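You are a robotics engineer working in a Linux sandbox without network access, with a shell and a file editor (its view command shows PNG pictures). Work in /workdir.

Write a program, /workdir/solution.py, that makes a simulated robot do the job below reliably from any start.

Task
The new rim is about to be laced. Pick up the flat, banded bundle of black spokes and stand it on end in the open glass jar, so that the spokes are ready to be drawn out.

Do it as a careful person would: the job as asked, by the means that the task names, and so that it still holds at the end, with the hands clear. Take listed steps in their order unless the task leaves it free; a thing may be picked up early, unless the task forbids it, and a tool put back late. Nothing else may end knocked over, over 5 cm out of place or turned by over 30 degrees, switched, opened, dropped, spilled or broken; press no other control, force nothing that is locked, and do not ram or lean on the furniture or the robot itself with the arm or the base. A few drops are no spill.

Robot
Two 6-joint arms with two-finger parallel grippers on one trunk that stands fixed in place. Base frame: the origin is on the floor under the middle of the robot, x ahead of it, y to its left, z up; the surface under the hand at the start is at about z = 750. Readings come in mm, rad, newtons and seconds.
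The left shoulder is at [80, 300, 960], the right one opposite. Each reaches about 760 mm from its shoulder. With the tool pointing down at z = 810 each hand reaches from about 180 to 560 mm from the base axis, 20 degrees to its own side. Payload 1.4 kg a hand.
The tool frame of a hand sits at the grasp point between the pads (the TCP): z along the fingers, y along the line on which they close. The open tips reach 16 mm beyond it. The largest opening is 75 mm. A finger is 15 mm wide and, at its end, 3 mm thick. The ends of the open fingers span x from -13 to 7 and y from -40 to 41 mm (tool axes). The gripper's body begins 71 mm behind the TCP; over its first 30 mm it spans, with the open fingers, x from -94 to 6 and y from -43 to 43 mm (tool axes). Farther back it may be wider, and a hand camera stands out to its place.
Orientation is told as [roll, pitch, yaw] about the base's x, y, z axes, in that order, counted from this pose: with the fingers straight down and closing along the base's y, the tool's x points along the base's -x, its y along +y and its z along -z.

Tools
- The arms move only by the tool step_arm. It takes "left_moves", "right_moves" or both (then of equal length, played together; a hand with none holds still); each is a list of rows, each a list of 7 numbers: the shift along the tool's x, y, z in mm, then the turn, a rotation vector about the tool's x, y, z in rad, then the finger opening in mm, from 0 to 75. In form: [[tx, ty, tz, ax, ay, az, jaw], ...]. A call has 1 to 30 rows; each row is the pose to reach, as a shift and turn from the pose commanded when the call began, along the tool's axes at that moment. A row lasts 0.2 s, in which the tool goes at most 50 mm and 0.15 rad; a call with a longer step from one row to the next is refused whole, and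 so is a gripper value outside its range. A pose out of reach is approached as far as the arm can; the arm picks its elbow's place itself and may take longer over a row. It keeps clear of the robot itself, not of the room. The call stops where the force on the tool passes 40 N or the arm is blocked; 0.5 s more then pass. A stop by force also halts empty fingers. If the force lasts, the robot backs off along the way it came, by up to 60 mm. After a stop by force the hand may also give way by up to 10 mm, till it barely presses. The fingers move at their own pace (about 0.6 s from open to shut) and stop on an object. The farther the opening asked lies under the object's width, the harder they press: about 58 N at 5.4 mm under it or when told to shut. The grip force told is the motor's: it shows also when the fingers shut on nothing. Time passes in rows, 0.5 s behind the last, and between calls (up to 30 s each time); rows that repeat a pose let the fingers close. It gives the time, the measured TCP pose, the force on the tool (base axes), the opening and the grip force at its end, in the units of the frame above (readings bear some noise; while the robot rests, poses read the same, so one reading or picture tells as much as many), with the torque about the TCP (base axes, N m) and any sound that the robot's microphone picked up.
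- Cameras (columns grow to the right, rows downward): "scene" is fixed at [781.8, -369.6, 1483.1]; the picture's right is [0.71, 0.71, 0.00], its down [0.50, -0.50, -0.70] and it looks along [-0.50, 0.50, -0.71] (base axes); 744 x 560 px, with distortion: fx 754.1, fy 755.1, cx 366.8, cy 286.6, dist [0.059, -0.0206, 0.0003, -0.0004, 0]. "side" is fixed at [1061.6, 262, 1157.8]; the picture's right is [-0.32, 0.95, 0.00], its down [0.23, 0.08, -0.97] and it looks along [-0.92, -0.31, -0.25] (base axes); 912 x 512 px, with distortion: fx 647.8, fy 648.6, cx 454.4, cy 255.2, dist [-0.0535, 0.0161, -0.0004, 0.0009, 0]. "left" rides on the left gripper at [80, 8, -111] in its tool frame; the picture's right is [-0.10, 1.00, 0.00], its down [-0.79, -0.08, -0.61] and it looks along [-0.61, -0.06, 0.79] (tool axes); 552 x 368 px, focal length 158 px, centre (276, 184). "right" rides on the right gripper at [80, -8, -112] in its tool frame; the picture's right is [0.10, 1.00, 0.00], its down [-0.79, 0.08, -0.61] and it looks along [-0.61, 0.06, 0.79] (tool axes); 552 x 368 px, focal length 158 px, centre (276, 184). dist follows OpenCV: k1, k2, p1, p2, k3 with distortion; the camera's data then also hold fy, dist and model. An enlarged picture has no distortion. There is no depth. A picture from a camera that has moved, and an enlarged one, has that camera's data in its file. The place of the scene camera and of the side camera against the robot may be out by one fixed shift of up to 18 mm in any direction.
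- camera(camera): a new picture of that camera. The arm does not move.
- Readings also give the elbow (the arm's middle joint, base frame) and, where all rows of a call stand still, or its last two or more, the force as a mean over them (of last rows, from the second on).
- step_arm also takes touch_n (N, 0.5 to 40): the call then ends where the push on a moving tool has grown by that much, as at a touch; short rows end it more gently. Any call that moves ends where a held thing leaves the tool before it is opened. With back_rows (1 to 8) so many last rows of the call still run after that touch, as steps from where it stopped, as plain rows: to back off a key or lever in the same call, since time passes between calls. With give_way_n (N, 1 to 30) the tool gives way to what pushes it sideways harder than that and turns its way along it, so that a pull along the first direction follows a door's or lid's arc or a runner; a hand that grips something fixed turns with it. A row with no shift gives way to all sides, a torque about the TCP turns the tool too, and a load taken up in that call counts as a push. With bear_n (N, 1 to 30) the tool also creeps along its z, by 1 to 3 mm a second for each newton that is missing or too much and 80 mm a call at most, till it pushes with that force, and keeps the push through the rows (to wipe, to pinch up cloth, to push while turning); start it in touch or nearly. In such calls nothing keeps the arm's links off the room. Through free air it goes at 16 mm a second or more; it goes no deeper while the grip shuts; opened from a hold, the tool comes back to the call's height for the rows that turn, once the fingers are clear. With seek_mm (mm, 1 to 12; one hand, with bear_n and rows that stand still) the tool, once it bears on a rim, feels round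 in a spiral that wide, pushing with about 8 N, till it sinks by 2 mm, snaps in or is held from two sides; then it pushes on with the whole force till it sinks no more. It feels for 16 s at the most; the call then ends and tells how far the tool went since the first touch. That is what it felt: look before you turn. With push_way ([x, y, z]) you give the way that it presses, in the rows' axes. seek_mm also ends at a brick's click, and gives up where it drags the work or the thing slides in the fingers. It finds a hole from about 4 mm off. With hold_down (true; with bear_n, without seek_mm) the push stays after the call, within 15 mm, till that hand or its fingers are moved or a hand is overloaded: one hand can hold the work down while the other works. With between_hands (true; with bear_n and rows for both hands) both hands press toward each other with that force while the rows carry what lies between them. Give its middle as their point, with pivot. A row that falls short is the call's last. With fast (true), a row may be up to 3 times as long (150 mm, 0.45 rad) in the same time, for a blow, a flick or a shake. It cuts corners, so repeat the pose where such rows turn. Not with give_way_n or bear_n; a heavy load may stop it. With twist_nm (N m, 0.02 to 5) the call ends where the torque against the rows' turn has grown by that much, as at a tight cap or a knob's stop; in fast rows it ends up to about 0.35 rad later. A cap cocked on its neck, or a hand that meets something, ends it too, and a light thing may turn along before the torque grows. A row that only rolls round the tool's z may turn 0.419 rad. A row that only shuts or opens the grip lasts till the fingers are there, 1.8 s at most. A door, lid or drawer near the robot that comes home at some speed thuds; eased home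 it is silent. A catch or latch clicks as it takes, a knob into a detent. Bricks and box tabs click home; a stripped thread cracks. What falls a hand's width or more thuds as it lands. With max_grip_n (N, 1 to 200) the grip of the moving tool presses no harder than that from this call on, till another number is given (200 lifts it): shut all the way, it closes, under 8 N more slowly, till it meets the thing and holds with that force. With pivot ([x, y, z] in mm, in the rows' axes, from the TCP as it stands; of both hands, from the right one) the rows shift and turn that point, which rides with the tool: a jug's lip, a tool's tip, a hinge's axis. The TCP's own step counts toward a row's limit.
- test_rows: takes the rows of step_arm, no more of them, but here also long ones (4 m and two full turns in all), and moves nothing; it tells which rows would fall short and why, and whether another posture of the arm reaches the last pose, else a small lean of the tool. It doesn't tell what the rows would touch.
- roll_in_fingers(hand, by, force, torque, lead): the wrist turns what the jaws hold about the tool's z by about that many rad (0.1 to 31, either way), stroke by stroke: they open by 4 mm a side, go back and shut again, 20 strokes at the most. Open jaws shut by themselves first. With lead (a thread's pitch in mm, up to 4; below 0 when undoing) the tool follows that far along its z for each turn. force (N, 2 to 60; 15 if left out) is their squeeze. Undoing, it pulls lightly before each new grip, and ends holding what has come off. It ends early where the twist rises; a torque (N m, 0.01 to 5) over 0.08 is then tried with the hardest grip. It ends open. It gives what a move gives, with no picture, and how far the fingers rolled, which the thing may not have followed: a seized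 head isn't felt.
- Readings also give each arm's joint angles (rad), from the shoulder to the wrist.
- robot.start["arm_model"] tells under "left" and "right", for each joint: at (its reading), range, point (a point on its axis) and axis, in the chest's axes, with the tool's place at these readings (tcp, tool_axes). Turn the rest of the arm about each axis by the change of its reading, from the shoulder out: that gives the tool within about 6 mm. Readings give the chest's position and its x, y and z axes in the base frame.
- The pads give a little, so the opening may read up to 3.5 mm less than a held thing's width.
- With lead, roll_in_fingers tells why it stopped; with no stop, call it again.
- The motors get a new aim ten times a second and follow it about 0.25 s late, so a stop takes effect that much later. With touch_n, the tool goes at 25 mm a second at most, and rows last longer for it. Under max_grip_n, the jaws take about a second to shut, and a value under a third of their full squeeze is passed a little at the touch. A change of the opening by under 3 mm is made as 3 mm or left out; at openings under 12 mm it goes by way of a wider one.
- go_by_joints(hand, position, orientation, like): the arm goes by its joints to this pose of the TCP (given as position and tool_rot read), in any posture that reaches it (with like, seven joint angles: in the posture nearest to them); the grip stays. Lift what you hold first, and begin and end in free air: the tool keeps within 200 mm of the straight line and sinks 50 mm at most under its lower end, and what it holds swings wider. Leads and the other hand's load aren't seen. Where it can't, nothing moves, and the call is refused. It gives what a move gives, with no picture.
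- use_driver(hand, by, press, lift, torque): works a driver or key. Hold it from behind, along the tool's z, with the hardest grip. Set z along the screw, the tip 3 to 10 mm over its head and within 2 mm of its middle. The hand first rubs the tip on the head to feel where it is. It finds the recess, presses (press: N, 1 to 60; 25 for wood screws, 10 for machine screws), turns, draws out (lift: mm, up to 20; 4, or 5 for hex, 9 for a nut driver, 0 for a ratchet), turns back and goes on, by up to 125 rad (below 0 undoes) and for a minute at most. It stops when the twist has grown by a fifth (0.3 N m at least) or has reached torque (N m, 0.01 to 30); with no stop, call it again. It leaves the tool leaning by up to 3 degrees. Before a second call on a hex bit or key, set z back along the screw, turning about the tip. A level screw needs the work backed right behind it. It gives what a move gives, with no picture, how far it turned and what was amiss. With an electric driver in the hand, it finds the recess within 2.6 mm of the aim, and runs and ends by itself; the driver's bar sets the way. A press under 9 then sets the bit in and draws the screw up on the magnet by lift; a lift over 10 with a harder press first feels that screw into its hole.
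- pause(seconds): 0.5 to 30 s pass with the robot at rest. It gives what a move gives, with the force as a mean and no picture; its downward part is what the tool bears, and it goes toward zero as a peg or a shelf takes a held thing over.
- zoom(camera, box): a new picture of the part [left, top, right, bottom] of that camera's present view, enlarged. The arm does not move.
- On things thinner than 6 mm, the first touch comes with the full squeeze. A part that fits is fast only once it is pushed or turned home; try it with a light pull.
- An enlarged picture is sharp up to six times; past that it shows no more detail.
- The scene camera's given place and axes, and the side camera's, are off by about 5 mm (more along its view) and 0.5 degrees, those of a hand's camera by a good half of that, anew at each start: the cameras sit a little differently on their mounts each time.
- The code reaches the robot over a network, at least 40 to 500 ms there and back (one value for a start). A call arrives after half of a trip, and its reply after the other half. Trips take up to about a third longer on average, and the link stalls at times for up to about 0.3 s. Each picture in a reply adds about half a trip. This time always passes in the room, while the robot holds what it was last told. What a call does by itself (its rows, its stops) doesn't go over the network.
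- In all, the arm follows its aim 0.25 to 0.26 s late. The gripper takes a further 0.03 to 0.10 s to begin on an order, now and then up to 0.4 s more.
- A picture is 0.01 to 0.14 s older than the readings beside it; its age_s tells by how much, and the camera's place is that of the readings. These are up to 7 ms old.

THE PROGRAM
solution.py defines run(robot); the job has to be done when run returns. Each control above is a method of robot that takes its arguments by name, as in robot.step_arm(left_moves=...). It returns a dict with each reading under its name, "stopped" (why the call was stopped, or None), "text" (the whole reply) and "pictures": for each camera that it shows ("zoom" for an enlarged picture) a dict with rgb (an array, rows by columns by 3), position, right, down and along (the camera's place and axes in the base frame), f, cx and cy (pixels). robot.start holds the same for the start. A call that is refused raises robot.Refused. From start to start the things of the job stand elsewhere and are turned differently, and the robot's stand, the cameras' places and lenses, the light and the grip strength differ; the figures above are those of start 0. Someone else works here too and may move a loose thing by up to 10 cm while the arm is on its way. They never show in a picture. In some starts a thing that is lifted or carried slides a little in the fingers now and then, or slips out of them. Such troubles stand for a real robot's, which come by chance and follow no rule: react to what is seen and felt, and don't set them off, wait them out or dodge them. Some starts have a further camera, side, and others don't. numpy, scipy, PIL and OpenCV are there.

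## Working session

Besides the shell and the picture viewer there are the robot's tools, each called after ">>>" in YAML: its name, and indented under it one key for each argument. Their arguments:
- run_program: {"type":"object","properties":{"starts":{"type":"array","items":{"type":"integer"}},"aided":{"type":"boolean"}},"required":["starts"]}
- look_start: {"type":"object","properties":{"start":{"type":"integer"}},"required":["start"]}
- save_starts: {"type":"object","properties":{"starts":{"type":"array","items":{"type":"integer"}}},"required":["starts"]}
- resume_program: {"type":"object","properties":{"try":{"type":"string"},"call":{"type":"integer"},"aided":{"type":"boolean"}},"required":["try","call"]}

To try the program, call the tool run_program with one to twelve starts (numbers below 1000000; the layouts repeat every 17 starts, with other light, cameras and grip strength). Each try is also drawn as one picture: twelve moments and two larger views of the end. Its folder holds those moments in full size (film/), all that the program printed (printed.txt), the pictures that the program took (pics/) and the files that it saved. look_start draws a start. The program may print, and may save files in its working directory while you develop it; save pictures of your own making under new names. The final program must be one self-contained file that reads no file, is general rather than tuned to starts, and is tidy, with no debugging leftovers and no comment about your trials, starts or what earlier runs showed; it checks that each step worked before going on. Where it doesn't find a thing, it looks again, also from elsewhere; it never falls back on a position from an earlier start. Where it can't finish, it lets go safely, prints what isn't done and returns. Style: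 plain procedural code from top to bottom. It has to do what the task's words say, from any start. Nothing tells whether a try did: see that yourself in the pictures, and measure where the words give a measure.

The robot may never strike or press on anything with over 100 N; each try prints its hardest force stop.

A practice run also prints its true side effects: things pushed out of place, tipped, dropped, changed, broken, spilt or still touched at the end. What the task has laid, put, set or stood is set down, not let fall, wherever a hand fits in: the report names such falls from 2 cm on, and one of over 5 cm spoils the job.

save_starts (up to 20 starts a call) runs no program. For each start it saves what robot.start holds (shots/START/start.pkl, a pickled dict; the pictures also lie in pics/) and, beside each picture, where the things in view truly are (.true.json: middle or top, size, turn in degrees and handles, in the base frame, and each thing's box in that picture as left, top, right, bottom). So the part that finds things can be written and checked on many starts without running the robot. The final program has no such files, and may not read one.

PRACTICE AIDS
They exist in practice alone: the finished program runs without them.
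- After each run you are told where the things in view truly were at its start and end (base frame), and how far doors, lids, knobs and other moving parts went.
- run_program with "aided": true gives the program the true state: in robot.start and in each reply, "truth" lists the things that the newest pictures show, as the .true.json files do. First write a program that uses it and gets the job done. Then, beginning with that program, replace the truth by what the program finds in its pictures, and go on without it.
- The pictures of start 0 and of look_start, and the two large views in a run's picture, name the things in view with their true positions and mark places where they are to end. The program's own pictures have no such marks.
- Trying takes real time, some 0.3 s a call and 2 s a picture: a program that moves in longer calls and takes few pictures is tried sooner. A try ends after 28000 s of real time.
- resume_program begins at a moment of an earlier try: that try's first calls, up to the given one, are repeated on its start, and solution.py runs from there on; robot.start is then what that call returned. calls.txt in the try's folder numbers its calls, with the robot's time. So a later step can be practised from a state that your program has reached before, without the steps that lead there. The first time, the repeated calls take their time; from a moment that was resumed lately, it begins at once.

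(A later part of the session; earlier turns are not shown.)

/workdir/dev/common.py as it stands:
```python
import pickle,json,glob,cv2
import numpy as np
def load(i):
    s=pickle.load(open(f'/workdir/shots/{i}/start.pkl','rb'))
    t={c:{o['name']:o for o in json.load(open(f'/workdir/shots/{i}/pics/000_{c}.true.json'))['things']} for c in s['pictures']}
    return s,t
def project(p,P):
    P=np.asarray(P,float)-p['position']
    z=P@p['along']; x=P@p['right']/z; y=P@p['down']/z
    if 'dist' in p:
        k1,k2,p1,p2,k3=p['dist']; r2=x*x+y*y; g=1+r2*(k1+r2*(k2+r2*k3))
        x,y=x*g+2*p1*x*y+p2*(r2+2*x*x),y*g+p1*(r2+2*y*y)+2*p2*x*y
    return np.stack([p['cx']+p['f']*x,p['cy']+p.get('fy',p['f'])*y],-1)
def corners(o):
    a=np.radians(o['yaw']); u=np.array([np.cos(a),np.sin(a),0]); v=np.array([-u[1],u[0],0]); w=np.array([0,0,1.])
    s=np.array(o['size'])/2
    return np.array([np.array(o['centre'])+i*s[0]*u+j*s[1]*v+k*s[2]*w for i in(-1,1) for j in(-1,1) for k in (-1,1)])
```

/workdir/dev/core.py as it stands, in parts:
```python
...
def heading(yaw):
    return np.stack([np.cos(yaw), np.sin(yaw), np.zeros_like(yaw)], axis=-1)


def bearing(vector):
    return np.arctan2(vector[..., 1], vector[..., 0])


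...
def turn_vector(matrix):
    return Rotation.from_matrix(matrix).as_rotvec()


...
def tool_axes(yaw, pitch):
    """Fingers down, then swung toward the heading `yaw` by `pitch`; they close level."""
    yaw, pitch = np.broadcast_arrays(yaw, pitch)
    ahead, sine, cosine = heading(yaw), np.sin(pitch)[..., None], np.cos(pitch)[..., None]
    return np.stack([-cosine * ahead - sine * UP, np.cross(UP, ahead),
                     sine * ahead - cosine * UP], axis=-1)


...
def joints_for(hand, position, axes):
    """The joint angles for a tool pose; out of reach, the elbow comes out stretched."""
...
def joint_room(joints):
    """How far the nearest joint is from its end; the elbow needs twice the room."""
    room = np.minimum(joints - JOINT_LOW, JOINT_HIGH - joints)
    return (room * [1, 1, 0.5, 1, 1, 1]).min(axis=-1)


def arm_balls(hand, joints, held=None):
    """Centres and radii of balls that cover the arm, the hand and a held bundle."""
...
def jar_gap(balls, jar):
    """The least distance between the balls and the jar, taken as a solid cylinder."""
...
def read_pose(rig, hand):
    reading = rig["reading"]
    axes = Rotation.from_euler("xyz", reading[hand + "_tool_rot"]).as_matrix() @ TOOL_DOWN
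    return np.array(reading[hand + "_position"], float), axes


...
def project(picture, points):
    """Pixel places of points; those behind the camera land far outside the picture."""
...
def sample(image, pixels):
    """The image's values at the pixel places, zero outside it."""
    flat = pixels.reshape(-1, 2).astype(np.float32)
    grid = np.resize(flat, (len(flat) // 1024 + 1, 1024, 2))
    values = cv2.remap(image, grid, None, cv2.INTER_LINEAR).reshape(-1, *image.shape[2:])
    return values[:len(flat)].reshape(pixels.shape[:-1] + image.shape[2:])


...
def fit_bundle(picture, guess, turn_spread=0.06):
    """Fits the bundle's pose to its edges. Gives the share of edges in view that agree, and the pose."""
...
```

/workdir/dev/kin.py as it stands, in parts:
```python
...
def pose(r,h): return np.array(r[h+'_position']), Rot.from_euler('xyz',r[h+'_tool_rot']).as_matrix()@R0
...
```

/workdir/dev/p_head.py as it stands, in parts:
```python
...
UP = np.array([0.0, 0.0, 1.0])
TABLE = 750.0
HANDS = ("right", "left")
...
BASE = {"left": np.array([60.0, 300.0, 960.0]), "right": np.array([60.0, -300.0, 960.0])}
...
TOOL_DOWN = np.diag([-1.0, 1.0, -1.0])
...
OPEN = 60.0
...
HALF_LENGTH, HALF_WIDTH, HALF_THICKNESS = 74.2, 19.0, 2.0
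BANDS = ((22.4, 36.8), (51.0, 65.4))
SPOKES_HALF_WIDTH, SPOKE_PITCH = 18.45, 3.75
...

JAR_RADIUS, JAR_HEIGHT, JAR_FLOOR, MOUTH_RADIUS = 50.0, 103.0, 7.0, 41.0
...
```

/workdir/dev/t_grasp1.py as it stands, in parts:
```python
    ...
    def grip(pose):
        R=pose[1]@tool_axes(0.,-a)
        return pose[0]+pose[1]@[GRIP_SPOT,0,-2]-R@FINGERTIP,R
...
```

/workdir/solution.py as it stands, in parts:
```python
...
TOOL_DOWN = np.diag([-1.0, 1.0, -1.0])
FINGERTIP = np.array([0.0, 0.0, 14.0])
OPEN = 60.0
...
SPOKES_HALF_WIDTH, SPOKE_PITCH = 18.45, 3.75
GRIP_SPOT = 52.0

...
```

View /tmp/a.png

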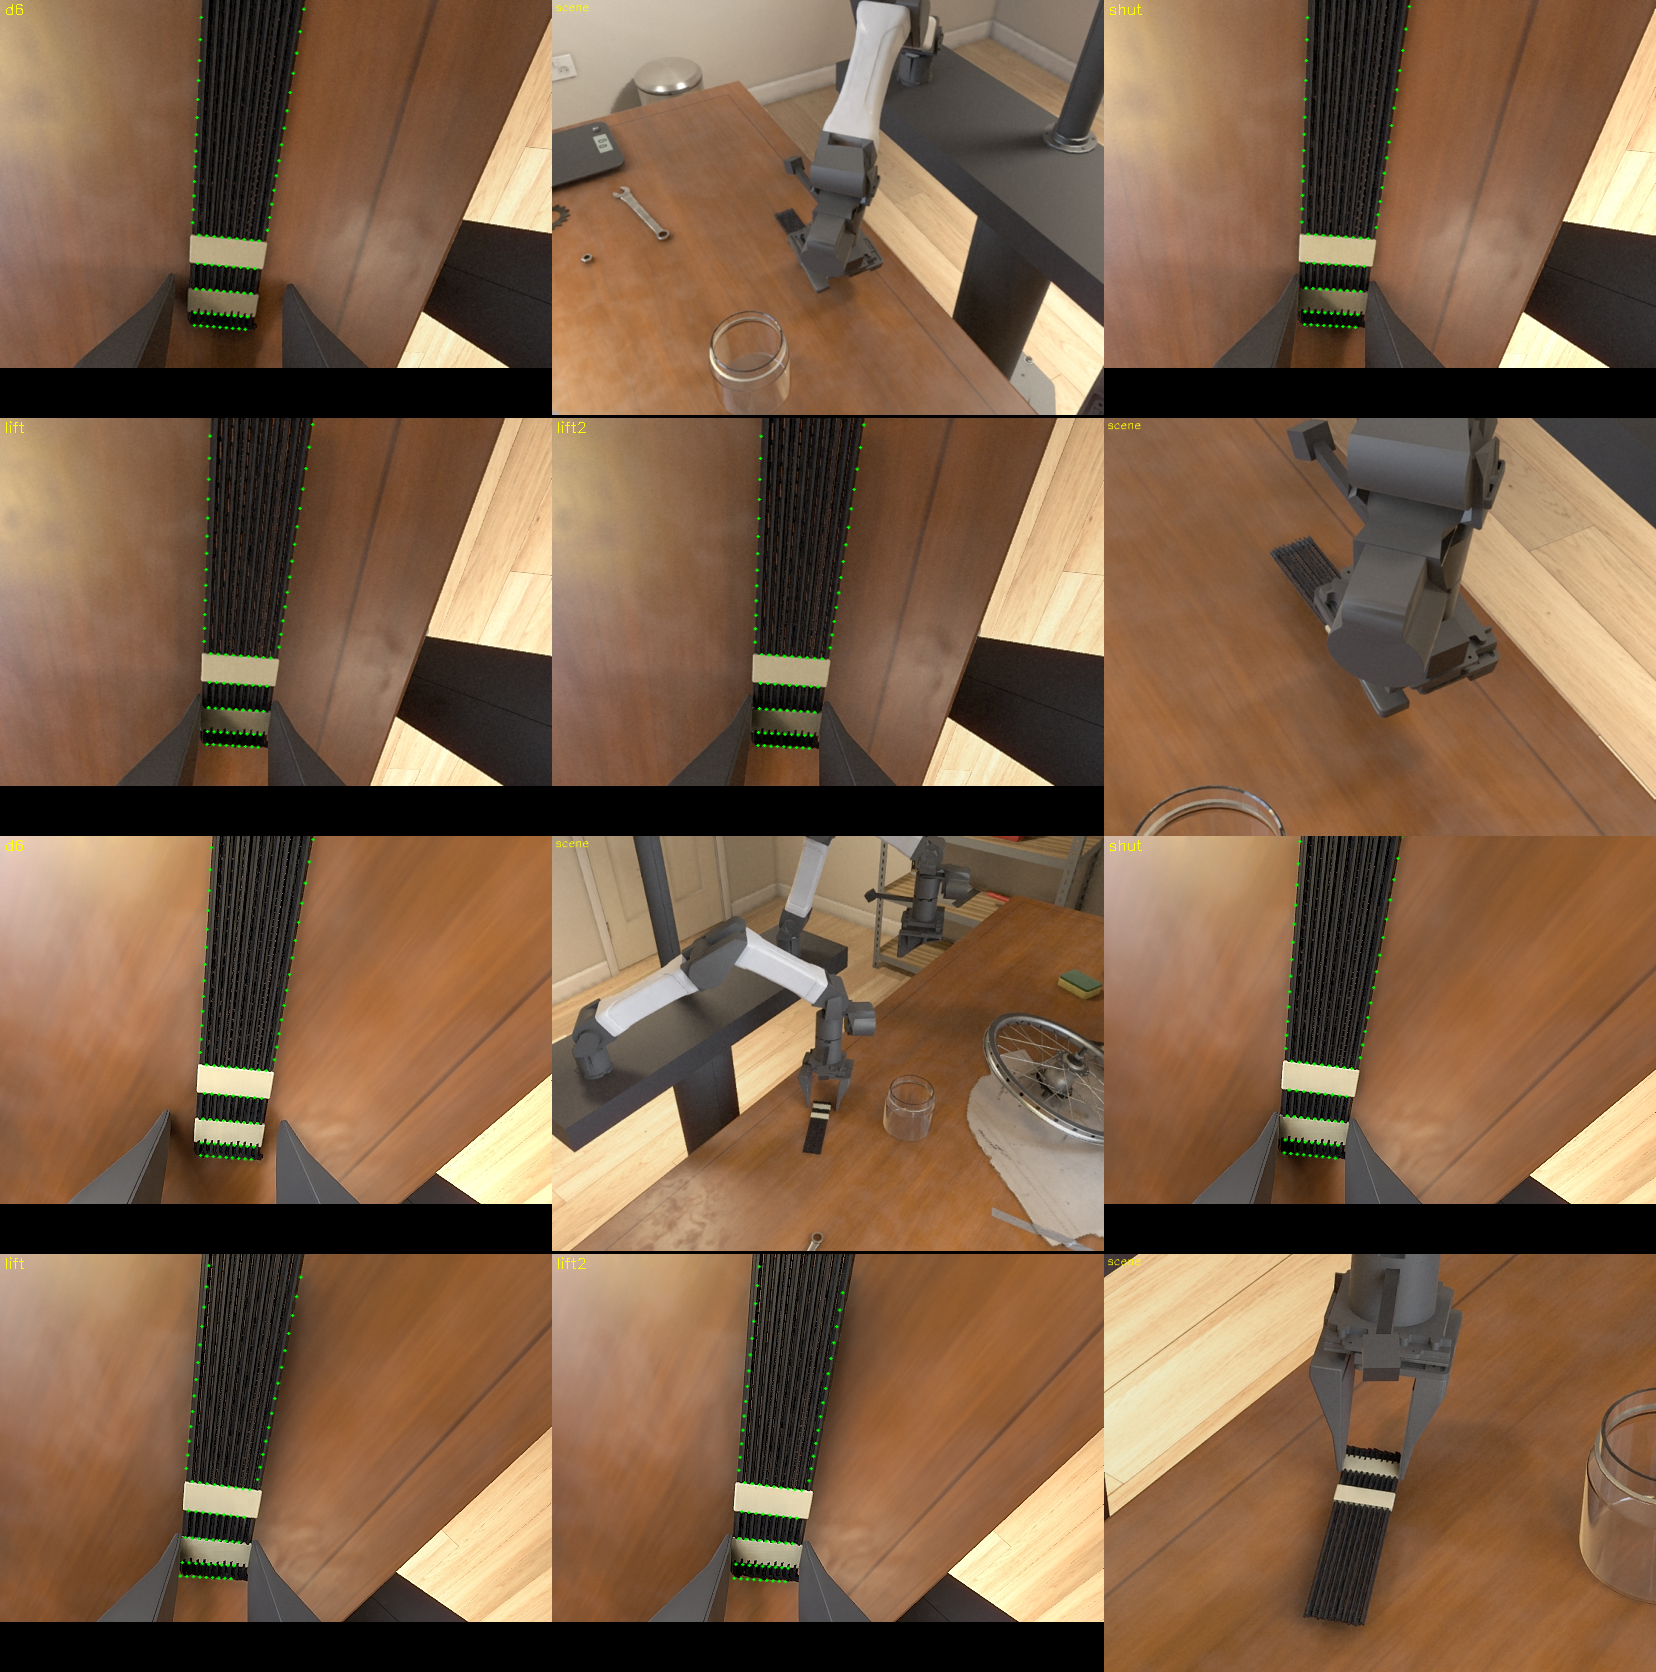

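```bash
cd /workdir/dev; cat > p_plan.py <<'E'


# ---------------------------------------------------------------- choosing

def compose(outer, inner):
    return outer[0] + (outer[1] @ inner[0][..., None])[..., 0], outer[1] @ inner[1]


def inverse(pose):
    back = np.swapaxes(pose[1], -1, -2)
    return -(back @ pose[0][..., None])[..., 0], back


def raised(pose, height):
    return pose[0] + height * UP, pose[1]


def lying(position, yaw):
    """The pose of a bundle that lies level with its heads toward `yaw`."""
    return position, tool_axes(yaw, 0.0) @ TOOL_DOWN


def grip_pose(spot, facing, tilt):
    """The tool's pose in the bundle's frame, with the fingertips on the table at its two edges."""
    axes = tool_axes(facing, tilt)
    return np.array([spot, 0.0, -HALF_THICKNESS]) - axes @ FINGERTIP, axes


def sighting_pose(grip):
    """The tool's pose in the bundle's frame from which the camera sees the bands at a slant."""
    axes = grip[1]
    camera_along = np.mean(BANDS) + 85 * np.sign(axes[0, 0])
    along = np.clip(camera_along - (axes @ CAMERA)[0], grip[0][0] - 50, grip[0][0] + 50)
    return np.array([along, 0.0, grip[0][2] + 50]), axes


def ease(hand, pose, jar):
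    """From 1 up, the pose is well within reach and well clear of the jar; under 0 it is not possible."""
    joints = joints_for(hand, *pose)
    return np.minimum(joint_room(joints) / 0.2, (jar_gap(arm_balls(hand, joints), jar) - 5) / 25)


def grip_ease(hand, bundle, grip, jar):
    poses = (grip, raised(grip, 50), sighting_pose(grip))
    return np.min([ease(hand, compose(bundle, pose), jar) for pose in poses], axis=0)


def standing(foot, yaw, lean):
    """The pose of a bundle on end, heads up, whose top leans toward `yaw`."""
    axes = tool_axes(yaw, np.pi / 2 - lean) @ TOOL_DOWN
    return foot + HALF_LENGTH * axes[..., 0], axes


def jar_stations(jar, yaw, side):
    """The bundle's poses on its way in: beside the jar, over the mouth and on the jar's floor."""
    ahead = heading(yaw)
    beside = jar + (JAR_HEIGHT + 15) * UP - 115 * ahead + 90 * side * np.cross(UP, ahead)
    return (standing(beside, yaw + 0.12 * side, 0.5),
            standing(jar + (JAR_HEIGHT + 25) * UP, yaw, LEAN),
            standing(jar + JAR_FLOOR * UP + FOOT_OFFSET * ahead, yaw, LEAN))


def choose_way_in(hand, grip, jar):
    """How easily the hand brings the bundle into the jar, with the best heading and side to look from."""
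    turns, sides = (grid.ravel() for grid in np.meshgrid(np.linspace(-1.2, 1.2, 25), [-1, 1]))
    yaws = bearing(jar - BASE[hand]) + turns
    scores = [np.min([ease(hand, compose(pose, grip), jar - 100 * UP) for pose in jar_stations(jar, yaw, side)])
              for yaw, side in zip(yaws, sides)]
    best = np.argmax(np.minimum(scores, 1.5) - 0.5 * abs(turns) + 0.1 * sides * np.sign(-BASE[hand][1]) * -1)
    return scores[best], yaws[best], sides[best]
E
python3 - <<'E'
s=open('p_head.py').read()
s=s.replace("FINGERTIP = np.array([0.0, 0.0, 14.0])","FINGERTIP, CAMERA = np.array([0.0, 0.0, 14.0]), np.array([80.0, 0.0, -111.0])")
s=s.replace("GRIP_SPOT = 52.0","GRIP_SPOT, LEAN, FOOT_OFFSET = 52.0, 0.17, 12.0")
open('p_head.py','w').write(s)
E
cat p_head.py p_motion.py p_vision.py p_plan.py > core.py
cat > e8.py <<'E'
from core import *
from common import load
np.set_printoptions(precision=2,suppress=True,linewidth=200)
for i in range(17):
    s,t=load(i); T={}
    for c in t: T.update(t[c])
    b=T['bundle of spokes']; jar=np.r_[T['glass jar']['centre'][:2],TABLE]
    B=lying(np.array(b['centre']),np.radians(b['yaw']))
    line=f"{i:2d} {b['centre'][:2]} {b['yaw']:5.0f} {jar[:2]} "
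    for h in HANDS:
        line+=h[0]+' pick'+str(np.array([grip_ease(h,B,grip_pose(GRIP_SPOT,0.,-a),jar) for a in (0,.17,.35)]))
        line+=' place'+str(np.array([choose_way_in(h,grip_pose(GRIP_SPOT,0.,-a),jar)[0] for a in (0,.17,.35)]))
        line+=' any %.2f  '%max(grip_ease(h,B,grip_pose(u,f,a),jar) for u in (-50,-25,0,25,52) for f in (0.,np.pi) for a in (-.35,-.17,0,.17,.35))
    print(line)
E
python3 e8.py
```

```text
 0 [442.0, 21.0]    80 [537.   8.] r pick[-0.01 -0.45 -1.04] place[2.38 3.04 2.77] any -0.01  l pick[-0.06 -0.32 -0.5 ] place[2.38 2.93 2.9 ] any -0.06  
 1 [515.0, -112.0]   -55 [475. 109.] r pick[ 0.76 -0.18 -0.49] place[2.38 3.24 2.53] any 1.83  l pick[ 0.   -0.44 -1.17] place[1.47 1.71 2.11] any 0.00  
 2 [455.0, -70.0]   119 [600.  50.] r pick[2.38 2.08 1.61] place[2.38 2.41 1.46] any 2.59  l pick[-3.62 -3.62 -3.64] place[2.38 3.18 2.32] any 1.98  
 3 [348.0, -106.0]   -99 [421.  85.] r pick[-0.33 -0.25 -0.12] place[2.27 2.53 2.95] any 2.73  l pick[ 0.   -0.42 -0.99] place[1.57 1.32 1.71] any 0.94  
 4 [502.0, -139.0]    81 [550. 100.] r pick[ 0.62 -0.35 -0.81] place[2.38 2.6  1.48] any 2.76  l pick[-0.15 -0.12 -0.11] place[2.29 2.55 2.97] any 0.00  
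 5 [418.0, -110.0]    89 [600. 100.] r pick[2.57 1.6  0.29] place[2.38 1.82 0.  ] any 3.26  l pick[-1.21 -1.19 -1.19] place[2.38 3.15 2.65] any 1.54  
 6 [455.0, -132.0]  -175 [550.  50.] r pick[-3.52 -3.5  -3.5 ] place[2.38 3.08 2.19] any 3.12  l pick[-0.26 -0.23 -0.21] place[2.38 2.81 3.03] any 0.00  
 7 [460.0, -37.0]  -117 [537. 199.] r pick[-2.37 -2.35 -2.35] place[2.18 1.3  0.  ] any 3.10  l pick[ 0.   -0.13 -0.45] place[1.8  2.05 2.46] any 1.45  
 8 [414.0, 17.0]   112 [573.  92.] r pick[ 1.07 -0.27 -0.66] place[2.38 2.37 1.4 ] any 2.39  l pick[-2.37 -2.34 -2.34] place[2.38 2.85 2.98] any 2.36  
 9 [445.0, -123.0]   120 [529.  44.] r pick[1.58 1.57 1.57] place[2.38 3.23 2.55] any 3.02  l pick[-4.2  -4.2  -4.22] place[2.35 2.61 3.04] any 1.04  
10 [547.0, -9.0]    -5 [530. 130.] r pick[ 0.   -0.39 -1.02] place[2.38 2.53 1.64] any 0.00  l pick[-1.24 -1.5  -2.09] place[1.94 2.19 2.6 ] any 0.00  
11 [459.0, -83.0]  -163 [607.  -6.] r pick[-4.23 -4.22 -4.23] place[2.38 2.79 1.78] any 2.71  l pick[0.55 0.59 0.66] place[2.38 2.7  1.64] any 0.66  
12 [550.0, -127.0]    55 [470. 165.] r pick[ 0.   -0.45 -1.07] place[2.38 2.81 1.81] any 2.09  l pick[0. 0. 0.] place[1.45 1.44 1.83] any 0.00  
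13 [403.0, -68.0]    43 [550. 100.] r pick[ 0.65 -0.63 -1.35] place[2.38 2.6  1.48] any 2.87  l pick[ 0.65  0.03 -0.51] place[2.29 2.55 2.97] any 1.56  
14 [453.0, -64.0]    32 [650. 100.] r pick[ 0.   -0.62 -1.31] place[1.61 0.   0.  ] any 2.97  l pick[ 0.   -0.13 -0.47] place[2.38 2.76 1.74] any 1.17  
15 [530.0, -50.0]    70 [650.  50.] r pick[ 0.   -0.39 -0.99] place[2.27 1.44 0.  ] any 1.62  l pick[-0.21 -0.34 -0.41] place[2.38 2.46 1.54] any 0.00  
16 [476.0, -77.0]   -96 [481. 170.] r pick[0.21 0.26 0.34] place[2.38 2.63 1.53] any 2.89  l pick[ 0.   -0.27 -0.8 ] place[1.29 1.54 1.93] any 0.00  
```

```bash
cd /workdir/dev; cat > e9.py <<'E'
from core import *
import pickle
np.set_printoptions(precision=0,suppress=True,linewidth=220)
for d in ('007_start2','007_start5'):
    L={e[0]:e for e in pickle.load(open(f'/workdir/runs/{d}/log.pkl','rb'))}
    def tool(e): return read_pose({'reading':e[3]},e[4])
    held=compose(inverse(tool(L['shut'])),L['shut'][5])
    e=L['lift']; pose=compose(tool(e),held)
    for side in (-1,1):
      for u in (-30,5):
        v=np.arange(12,30,.75)*side
        P=np.stack(np.broadcast_arrays(u+np.linspace(-4,4,9)[None],v[:,None],1.),-1)
        c=sample(e[2]['rgb'].astype(np.float32),project(e[2],pose[0]+P@pose[1].T)).mean(1)
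        print(d,side,u); print(c.T)
E
python3 e9.py
```

```text
007_start2 -1 -30
[[  8.  56.  21.  39.  11.  12.  59.  43.  49.  99. 105. 109. 113. 117. 121. 125. 127. 129. 131. 134. 135. 137. 140. 142.]
 [  7.  53.  19.  33.   8.  11.  54.  37.  40.  75.  74.  77.  79.  82.  84.  86.  88.  89.  90.  92.  92.  94.  95.  96.]
 [  5.  49.  17.  29.   6.   9.  49.  33.  33.  58.  51.  53.  55.  57.  58.  59.  60.  60.  61.  63.  63.  63.  64.  64.]]
007_start2 -1 5
[[  8.  48.  20.  28.  14.  11.  50.  38.  36.  79.  90.  92.  94.  97. 100. 102. 104. 108. 112. 116. 119. 119. 120. 120.]
 [  7.  46.  18.  23.  10.   9.  47.  34.  28.  56.  60.  61.  63.  65.  67.  69.  70.  72.  75.  77.  79.  80.  80.  81.]
 [  6.  44.  17.  20.   8.   8.  45.  32.  24.  43.  40.  41.  43.  45.  47.  48.  48.  50.  51.  54.  55.  56.  57.  57.]]
007_start2 1 -30
[[22. 38. 25. 12. 17. 19. 41. 34. 30. 47. 49. 52. 56. 61. 65. 70. 75. 79. 82. 84. 86. 87. 88. 89.]
 [20. 36. 23.  9. 16. 18. 38. 27. 19. 29. 30. 32. 34. 37. 40. 43. 45. 47. 49. 50. 52. 52. 53. 54.]
 [20. 35. 20.  8. 16. 18. 36. 22. 12. 18. 18. 19. 21. 23. 24. 26. 28. 29. 29. 30. 30. 31. 31. 32.]]
007_start2 1 5
[[ 18.  34.  39.  14.  19.  17.  37.  42.  35.  58.  64.  67.  70.  74.  79.  83.  87.  91.  95.  99. 103. 106. 109. 111.]
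 [ 17.  32.  35.  10.  15.  16.  34.  36.  24.  39.  41.  43.  45.  47.  50.  53.  55.  57.  59.  62.  64.  65.  67.  69.]
 [ 16.  31.  33.   9.  14.  16.  33.  32.  17.  27.  26.  27.  28.  30.  32.  35.  36.  37.  38.  39.  41.  41.  43.  43.]]
007_start5 -1 -30
[[15. 36. 19. 30. 13. 18. 38. 31. 33. 65. 71. 76. 79. 82. 85. 88. 91. 92. 92. 92. 94. 94. 94. 95.]
 [12. 33. 15. 22.  7. 15. 33. 27. 24. 46. 47. 51. 54. 56. 59. 61. 63. 64. 64. 63. 65. 64. 64. 64.]
 [10. 31. 13. 18.  5. 13. 31. 25. 20. 35. 32. 34. 37. 39. 41. 43. 45. 45. 46. 45. 45. 45. 45. 45.]]
007_start5 -1 5
[[16. 38. 21. 25. 17. 16. 40. 34. 35. 62. 70. 72. 75. 79. 79. 80. 82. 84. 86. 87. 87. 85. 86. 87.]
 [13. 34. 17. 17. 10. 12. 37. 30. 26. 43. 46. 46. 49. 51. 52. 54. 54. 56. 57. 57. 57. 57. 57. 58.]
 [11. 33. 16. 14.  7. 11. 35. 28. 22. 33. 31. 31. 34. 35. 35. 37. 38. 38. 39. 39. 40. 40. 40. 42.]]
007_start5 1 -30
[[18. 23. 32. 14. 21. 14. 26. 34. 25. 54. 67. 68. 68. 69. 71. 73. 72. 74. 75. 77. 77. 77. 78. 80.]
 [16. 21. 29.  7. 15. 12. 24. 30. 16. 33. 40. 41. 40. 41. 42. 44. 43. 45. 46. 47. 47. 47. 47. 48.]
 [15. 21. 26.  4. 13. 13. 24. 27. 10. 21. 23. 23. 24. 24. 26. 27. 26. 28. 28. 29. 29. 29. 30. 31.]]
007_start5 1 5
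[[20. 22. 38. 18. 23. 14. 23. 39. 29. 50. 74. 75. 76. 77. 79. 81. 83. 83. 84. 85. 86. 87. 90. 93.]
 [17. 20. 34. 11. 16. 11. 21. 35. 21. 33. 50. 49. 49. 49. 51. 53. 54. 55. 55. 57. 58. 59. 60. 62.]
 [16. 19. 33.  8. 14. 11. 21. 33. 16. 23. 35. 33. 34. 34. 36. 36. 38. 38. 39. 41. 41. 42. 43. 44.]]
```

```bash
cd /workdir/dev; cat e5.py; cat > e10.py <<'E'
import core as S
from core import *
import pickle
np.set_printoptions(precision=1,suppress=True,linewidth=220)
def mk(w,c):
    def tone(picture, blur):
        rgb = cv2.GaussianBlur(picture["rgb"].astype(np.float32),(0,0),blur)
        return np.log((rgb @ np.float32(w)).clip(0) + c)
    return tone
old=S.tone
for name,t in (('old',old),('r-.7b',mk([1,0,-.7],10)),('r-.8b',mk([1,0,-.8],8)),('r-.6b',mk([1,0,-.6],12))):
  S.tone=t; print(name)
  for d in ('007_start2','007_start5'):
    L={e[0]:e for e in pickle.load(open(f'/workdir/runs/{d}/log.pkl','rb'))}
    def tool(e): return read_pose({'reading':e[3]},e[4])
    held=compose(inverse(tool(L['shut'])),L['shut'][5])
    for tag in ('high','back','low','d2','shut','lift','lift2'):
        e=L[tag]; g=compose(tool(e),held) if tag.startswith('lift') else e[5]
        q,pose=S.fit_bundle(e[2],g,.1)
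        r=compose(inverse(tool(e)),pose)
        print(' ',d,tag,round(q,2),r[0],np.degrees(turn_vector(tool_axes(0.,-.17)@r[1])))
E
python3 e10.py
```

```text
from common import *
from vis import *
import time,sys
for i in range(51):
    s,t=load(i); out=f'{i:2d}'
    for c in ('scene','side'):
        p=s['pictures'][c]; b=t[c].get('bundle of spokes'); j=t[c].get('glass jar')
        t0=time.time(); B=find_bundle(p,np.array([480,0.]),330); t1=time.time()
        sc,cen,yaw=B[0]
        second=max([x[0] for x in B if np.linalg.norm(x[1]-cen)>100]+[0])
        out+=f" | {c} B {sc:.2f} ({second:.2f}) e {np.linalg.norm((cen-b['centre'])[:2]):4.0f} {(np.degrees(yaw)-b['yaw']+180)%360-180:4.0f}"
        gx,gy=np.meshgrid(np.arange(260,800,4.),np.arange(-340,340,4.)); pl=np.stack([gx,gy,0*gx+750],-1).reshape(-1,3)
        S=jar_scores(p,edge_field(p,1.0),pl); k=S.argmax(); far=np.linalg.norm(pl-pl[k],axis=1)>50
        out+=f" J {S[k]:.2f} ({S[far].max():.2f}) e {np.linalg.norm((pl[k]-j['centre'])[:2]):4.0f}"
    print(out,f'{t1-t0:.1f} {time.time()-t1:.1f}',flush=True)
old
  007_start2 high 0.9 [ 11.5 -24.  126.1] [-2.6 -0.7 -0.1]
  007_start2 back 0.93 [16.3  1.1 68.9] [-2.1 -1.9 -0.7]
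  007_start2 low 0.95 [40.2  6.2 48.4] [ 0.1 -0.8  0.2]
  007_start2 d2 0.97 [51.6  2.9 24.2] [-0.2 -0.2  0. ]
  007_start2 shut 0.99 [52.5  1.5 25. ] [ 0.6 -1.4 -1.2]
  007_start2 lift 0.76 [50.9  1.2 28.9] [-10.7  -4.   -4.1]
  007_start2 lift2 0.77 [48.8  1.3 33.7] [-8.4 -9.3 -3.2]
  007_start5 high 0.95 [ 27.7 -14.  129.4] [0.4 3.6 1.5]
  007_start5 back 0.98 [11.5 -3.2 65.6] [ 1.8  3.1 -0.6]
  007_start5 low 1.0 [41.8  2.1 42.5] [0.  0.  0.1]
  007_start5 d2 0.99 [50.5 -1.3 24.5] [-0.  -0.2  0.1]
  007_start5 shut 0.99 [50.6  0.9 25.8] [-0.3 -0.8  1.2]
  007_start5 lift 1.0 [50.9  1.  25.4] [ 0.1 -0.8  1.2]
  007_start5 lift2 0.99 [50.7  0.8 25. ] [-0.1 -1.   1.2]
r-.7b
  007_start2 high 0.93 [ 10.7 -24.1 127.9] [-2.8 -1.2 -0.1]
  007_start2 back 0.95 [15.5  1.1 70.5] [-1.9 -2.5 -0.7]
  007_start2 low 0.98 [39.6  6.3 49.8] [ 0.9 -1.4  0.1]
  007_start2 d2 1.0 [51.3  3.  24.9] [-0.7 -0.6 -0. ]
  007_start2 shut 0.99 [52.1  1.5 25.8] [ 0.  -1.7 -1.3]
  007_start2 lift 0.97 [50.1  0.9 30.6] [-2.3 -4.5 -1.4]
  007_start2 lift2 1.0 [50.   0.5 30.3] [-2.5 -4.6 -1.5]
  007_start5 high 0.96 [ 27.  -14.1 131.4] [0.4 3.  1.5]
  007_start5 back 0.96 [10.8 -3.2 67.2] [ 1.6  2.7 -0.6]
  007_start5 low 0.99 [41.4  2.1 43.5] [-0.5 -0.4  0.1]
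  007_start5 d2 0.97 [50.2 -1.2 25.3] [-0.2 -0.7  0.1]
  007_start5 shut 1.0 [50.4  0.9 26.6] [-0.5 -1.3  1.2]
  007_start5 lift 0.97 [50.6  1.  26.2] [-0.  -1.2  1.2]
  007_start5 lift2 0.99 [50.4  0.9 25.8] [-0.5 -1.3  1.2]
r-.8b
  007_start2 high 0.96 [ 10.4 -24.2 128.7] [-2.8 -1.3 -0.1]
  007_start2 back 0.96 [15.3  1.1 71. ] [-2.1 -2.7 -0.7]
  007_start2 low 0.98 [39.4  6.3 50.3] [ 0.9 -1.6  0.1]
  007_start2 d2 1.0 [51.2  3.  25.2] [-1.  -0.7 -0.1]
  007_start2 shut 1.0 [52.1  1.5 26. ] [-0.3 -1.8 -1.3]
  007_start2 lift 0.99 [50.2  1.  30.5] [-2.3 -4.4 -1.4]
  007_start2 lift2 1.0 [50.1  0.6 30.2] [-2.6 -4.4 -1.4]
  007_start5 high 0.98 [ 26.9 -14.1 132. ] [0.4 2.8 1.5]
  007_start5 back 0.78 [10.7 -3.2 67.8] [ 0.9  2.6 -0.6]
  007_start5 low 0.99 [41.2  2.1 43.9] [-0.7 -0.6  0.1]
  007_start5 d2 0.97 [50.1 -1.2 25.6] [-0.5 -0.8  0.1]
  007_start5 shut 0.99 [50.3  0.9 26.9] [-0.9 -1.4  1.2]
  007_start5 lift 0.97 [50.4  1.  26.5] [-0.1 -1.4  1.2]
  007_start5 lift2 0.99 [50.3  0.9 26.1] [-0.8 -1.4  1.2]
r-.6b
  007_start2 high 0.93 [ 10.9 -24.1 127.6] [-2.8 -1.1 -0.1]
  007_start2 back 0.98 [15.6  1.1 70.2] [-1.8 -2.4 -0.7]
  007_start2 low 0.95 [39.9  6.3 49.2] [-0.1 -1.2  0.1]
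  007_start2 d2 0.99 [51.4  2.9 24.8] [-0.6 -0.5 -0. ]
  007_start2 shut 0.99 [52.2  1.5 25.6] [ 0.1 -1.6 -1.3]
  007_start2 lift 1.0 [52.3  1.5 25.4] [ 0.3 -1.5 -1.1]
  007_start2 lift2 1.0 [52.2  1.1 25. ] [ 0.2 -1.6 -1.1]
  007_start5 high 0.99 [ 27.2 -14.1 130.9] [0.4 3.1 1.5]
  007_start5 back 0.99 [10.9 -3.2 66.8] [ 1.7  2.8 -0.6]
  007_start5 low 0.99 [41.5  2.1 43.2] [-0.3 -0.4  0.1]
  007_start5 d2 0.97 [50.3 -1.2 25.1] [-0.1 -0.6  0.1]
  007_start5 shut 1.0 [50.4  0.9 26.4] [-0.5 -1.2  1.2]
  007_start5 lift 0.97 [50.6  1.  25.9] [ 0.1 -1.2  1.2]
  007_start5 lift2 0.99 [50.5  0.9 25.6] [-0.4 -1.2  1.2]
```

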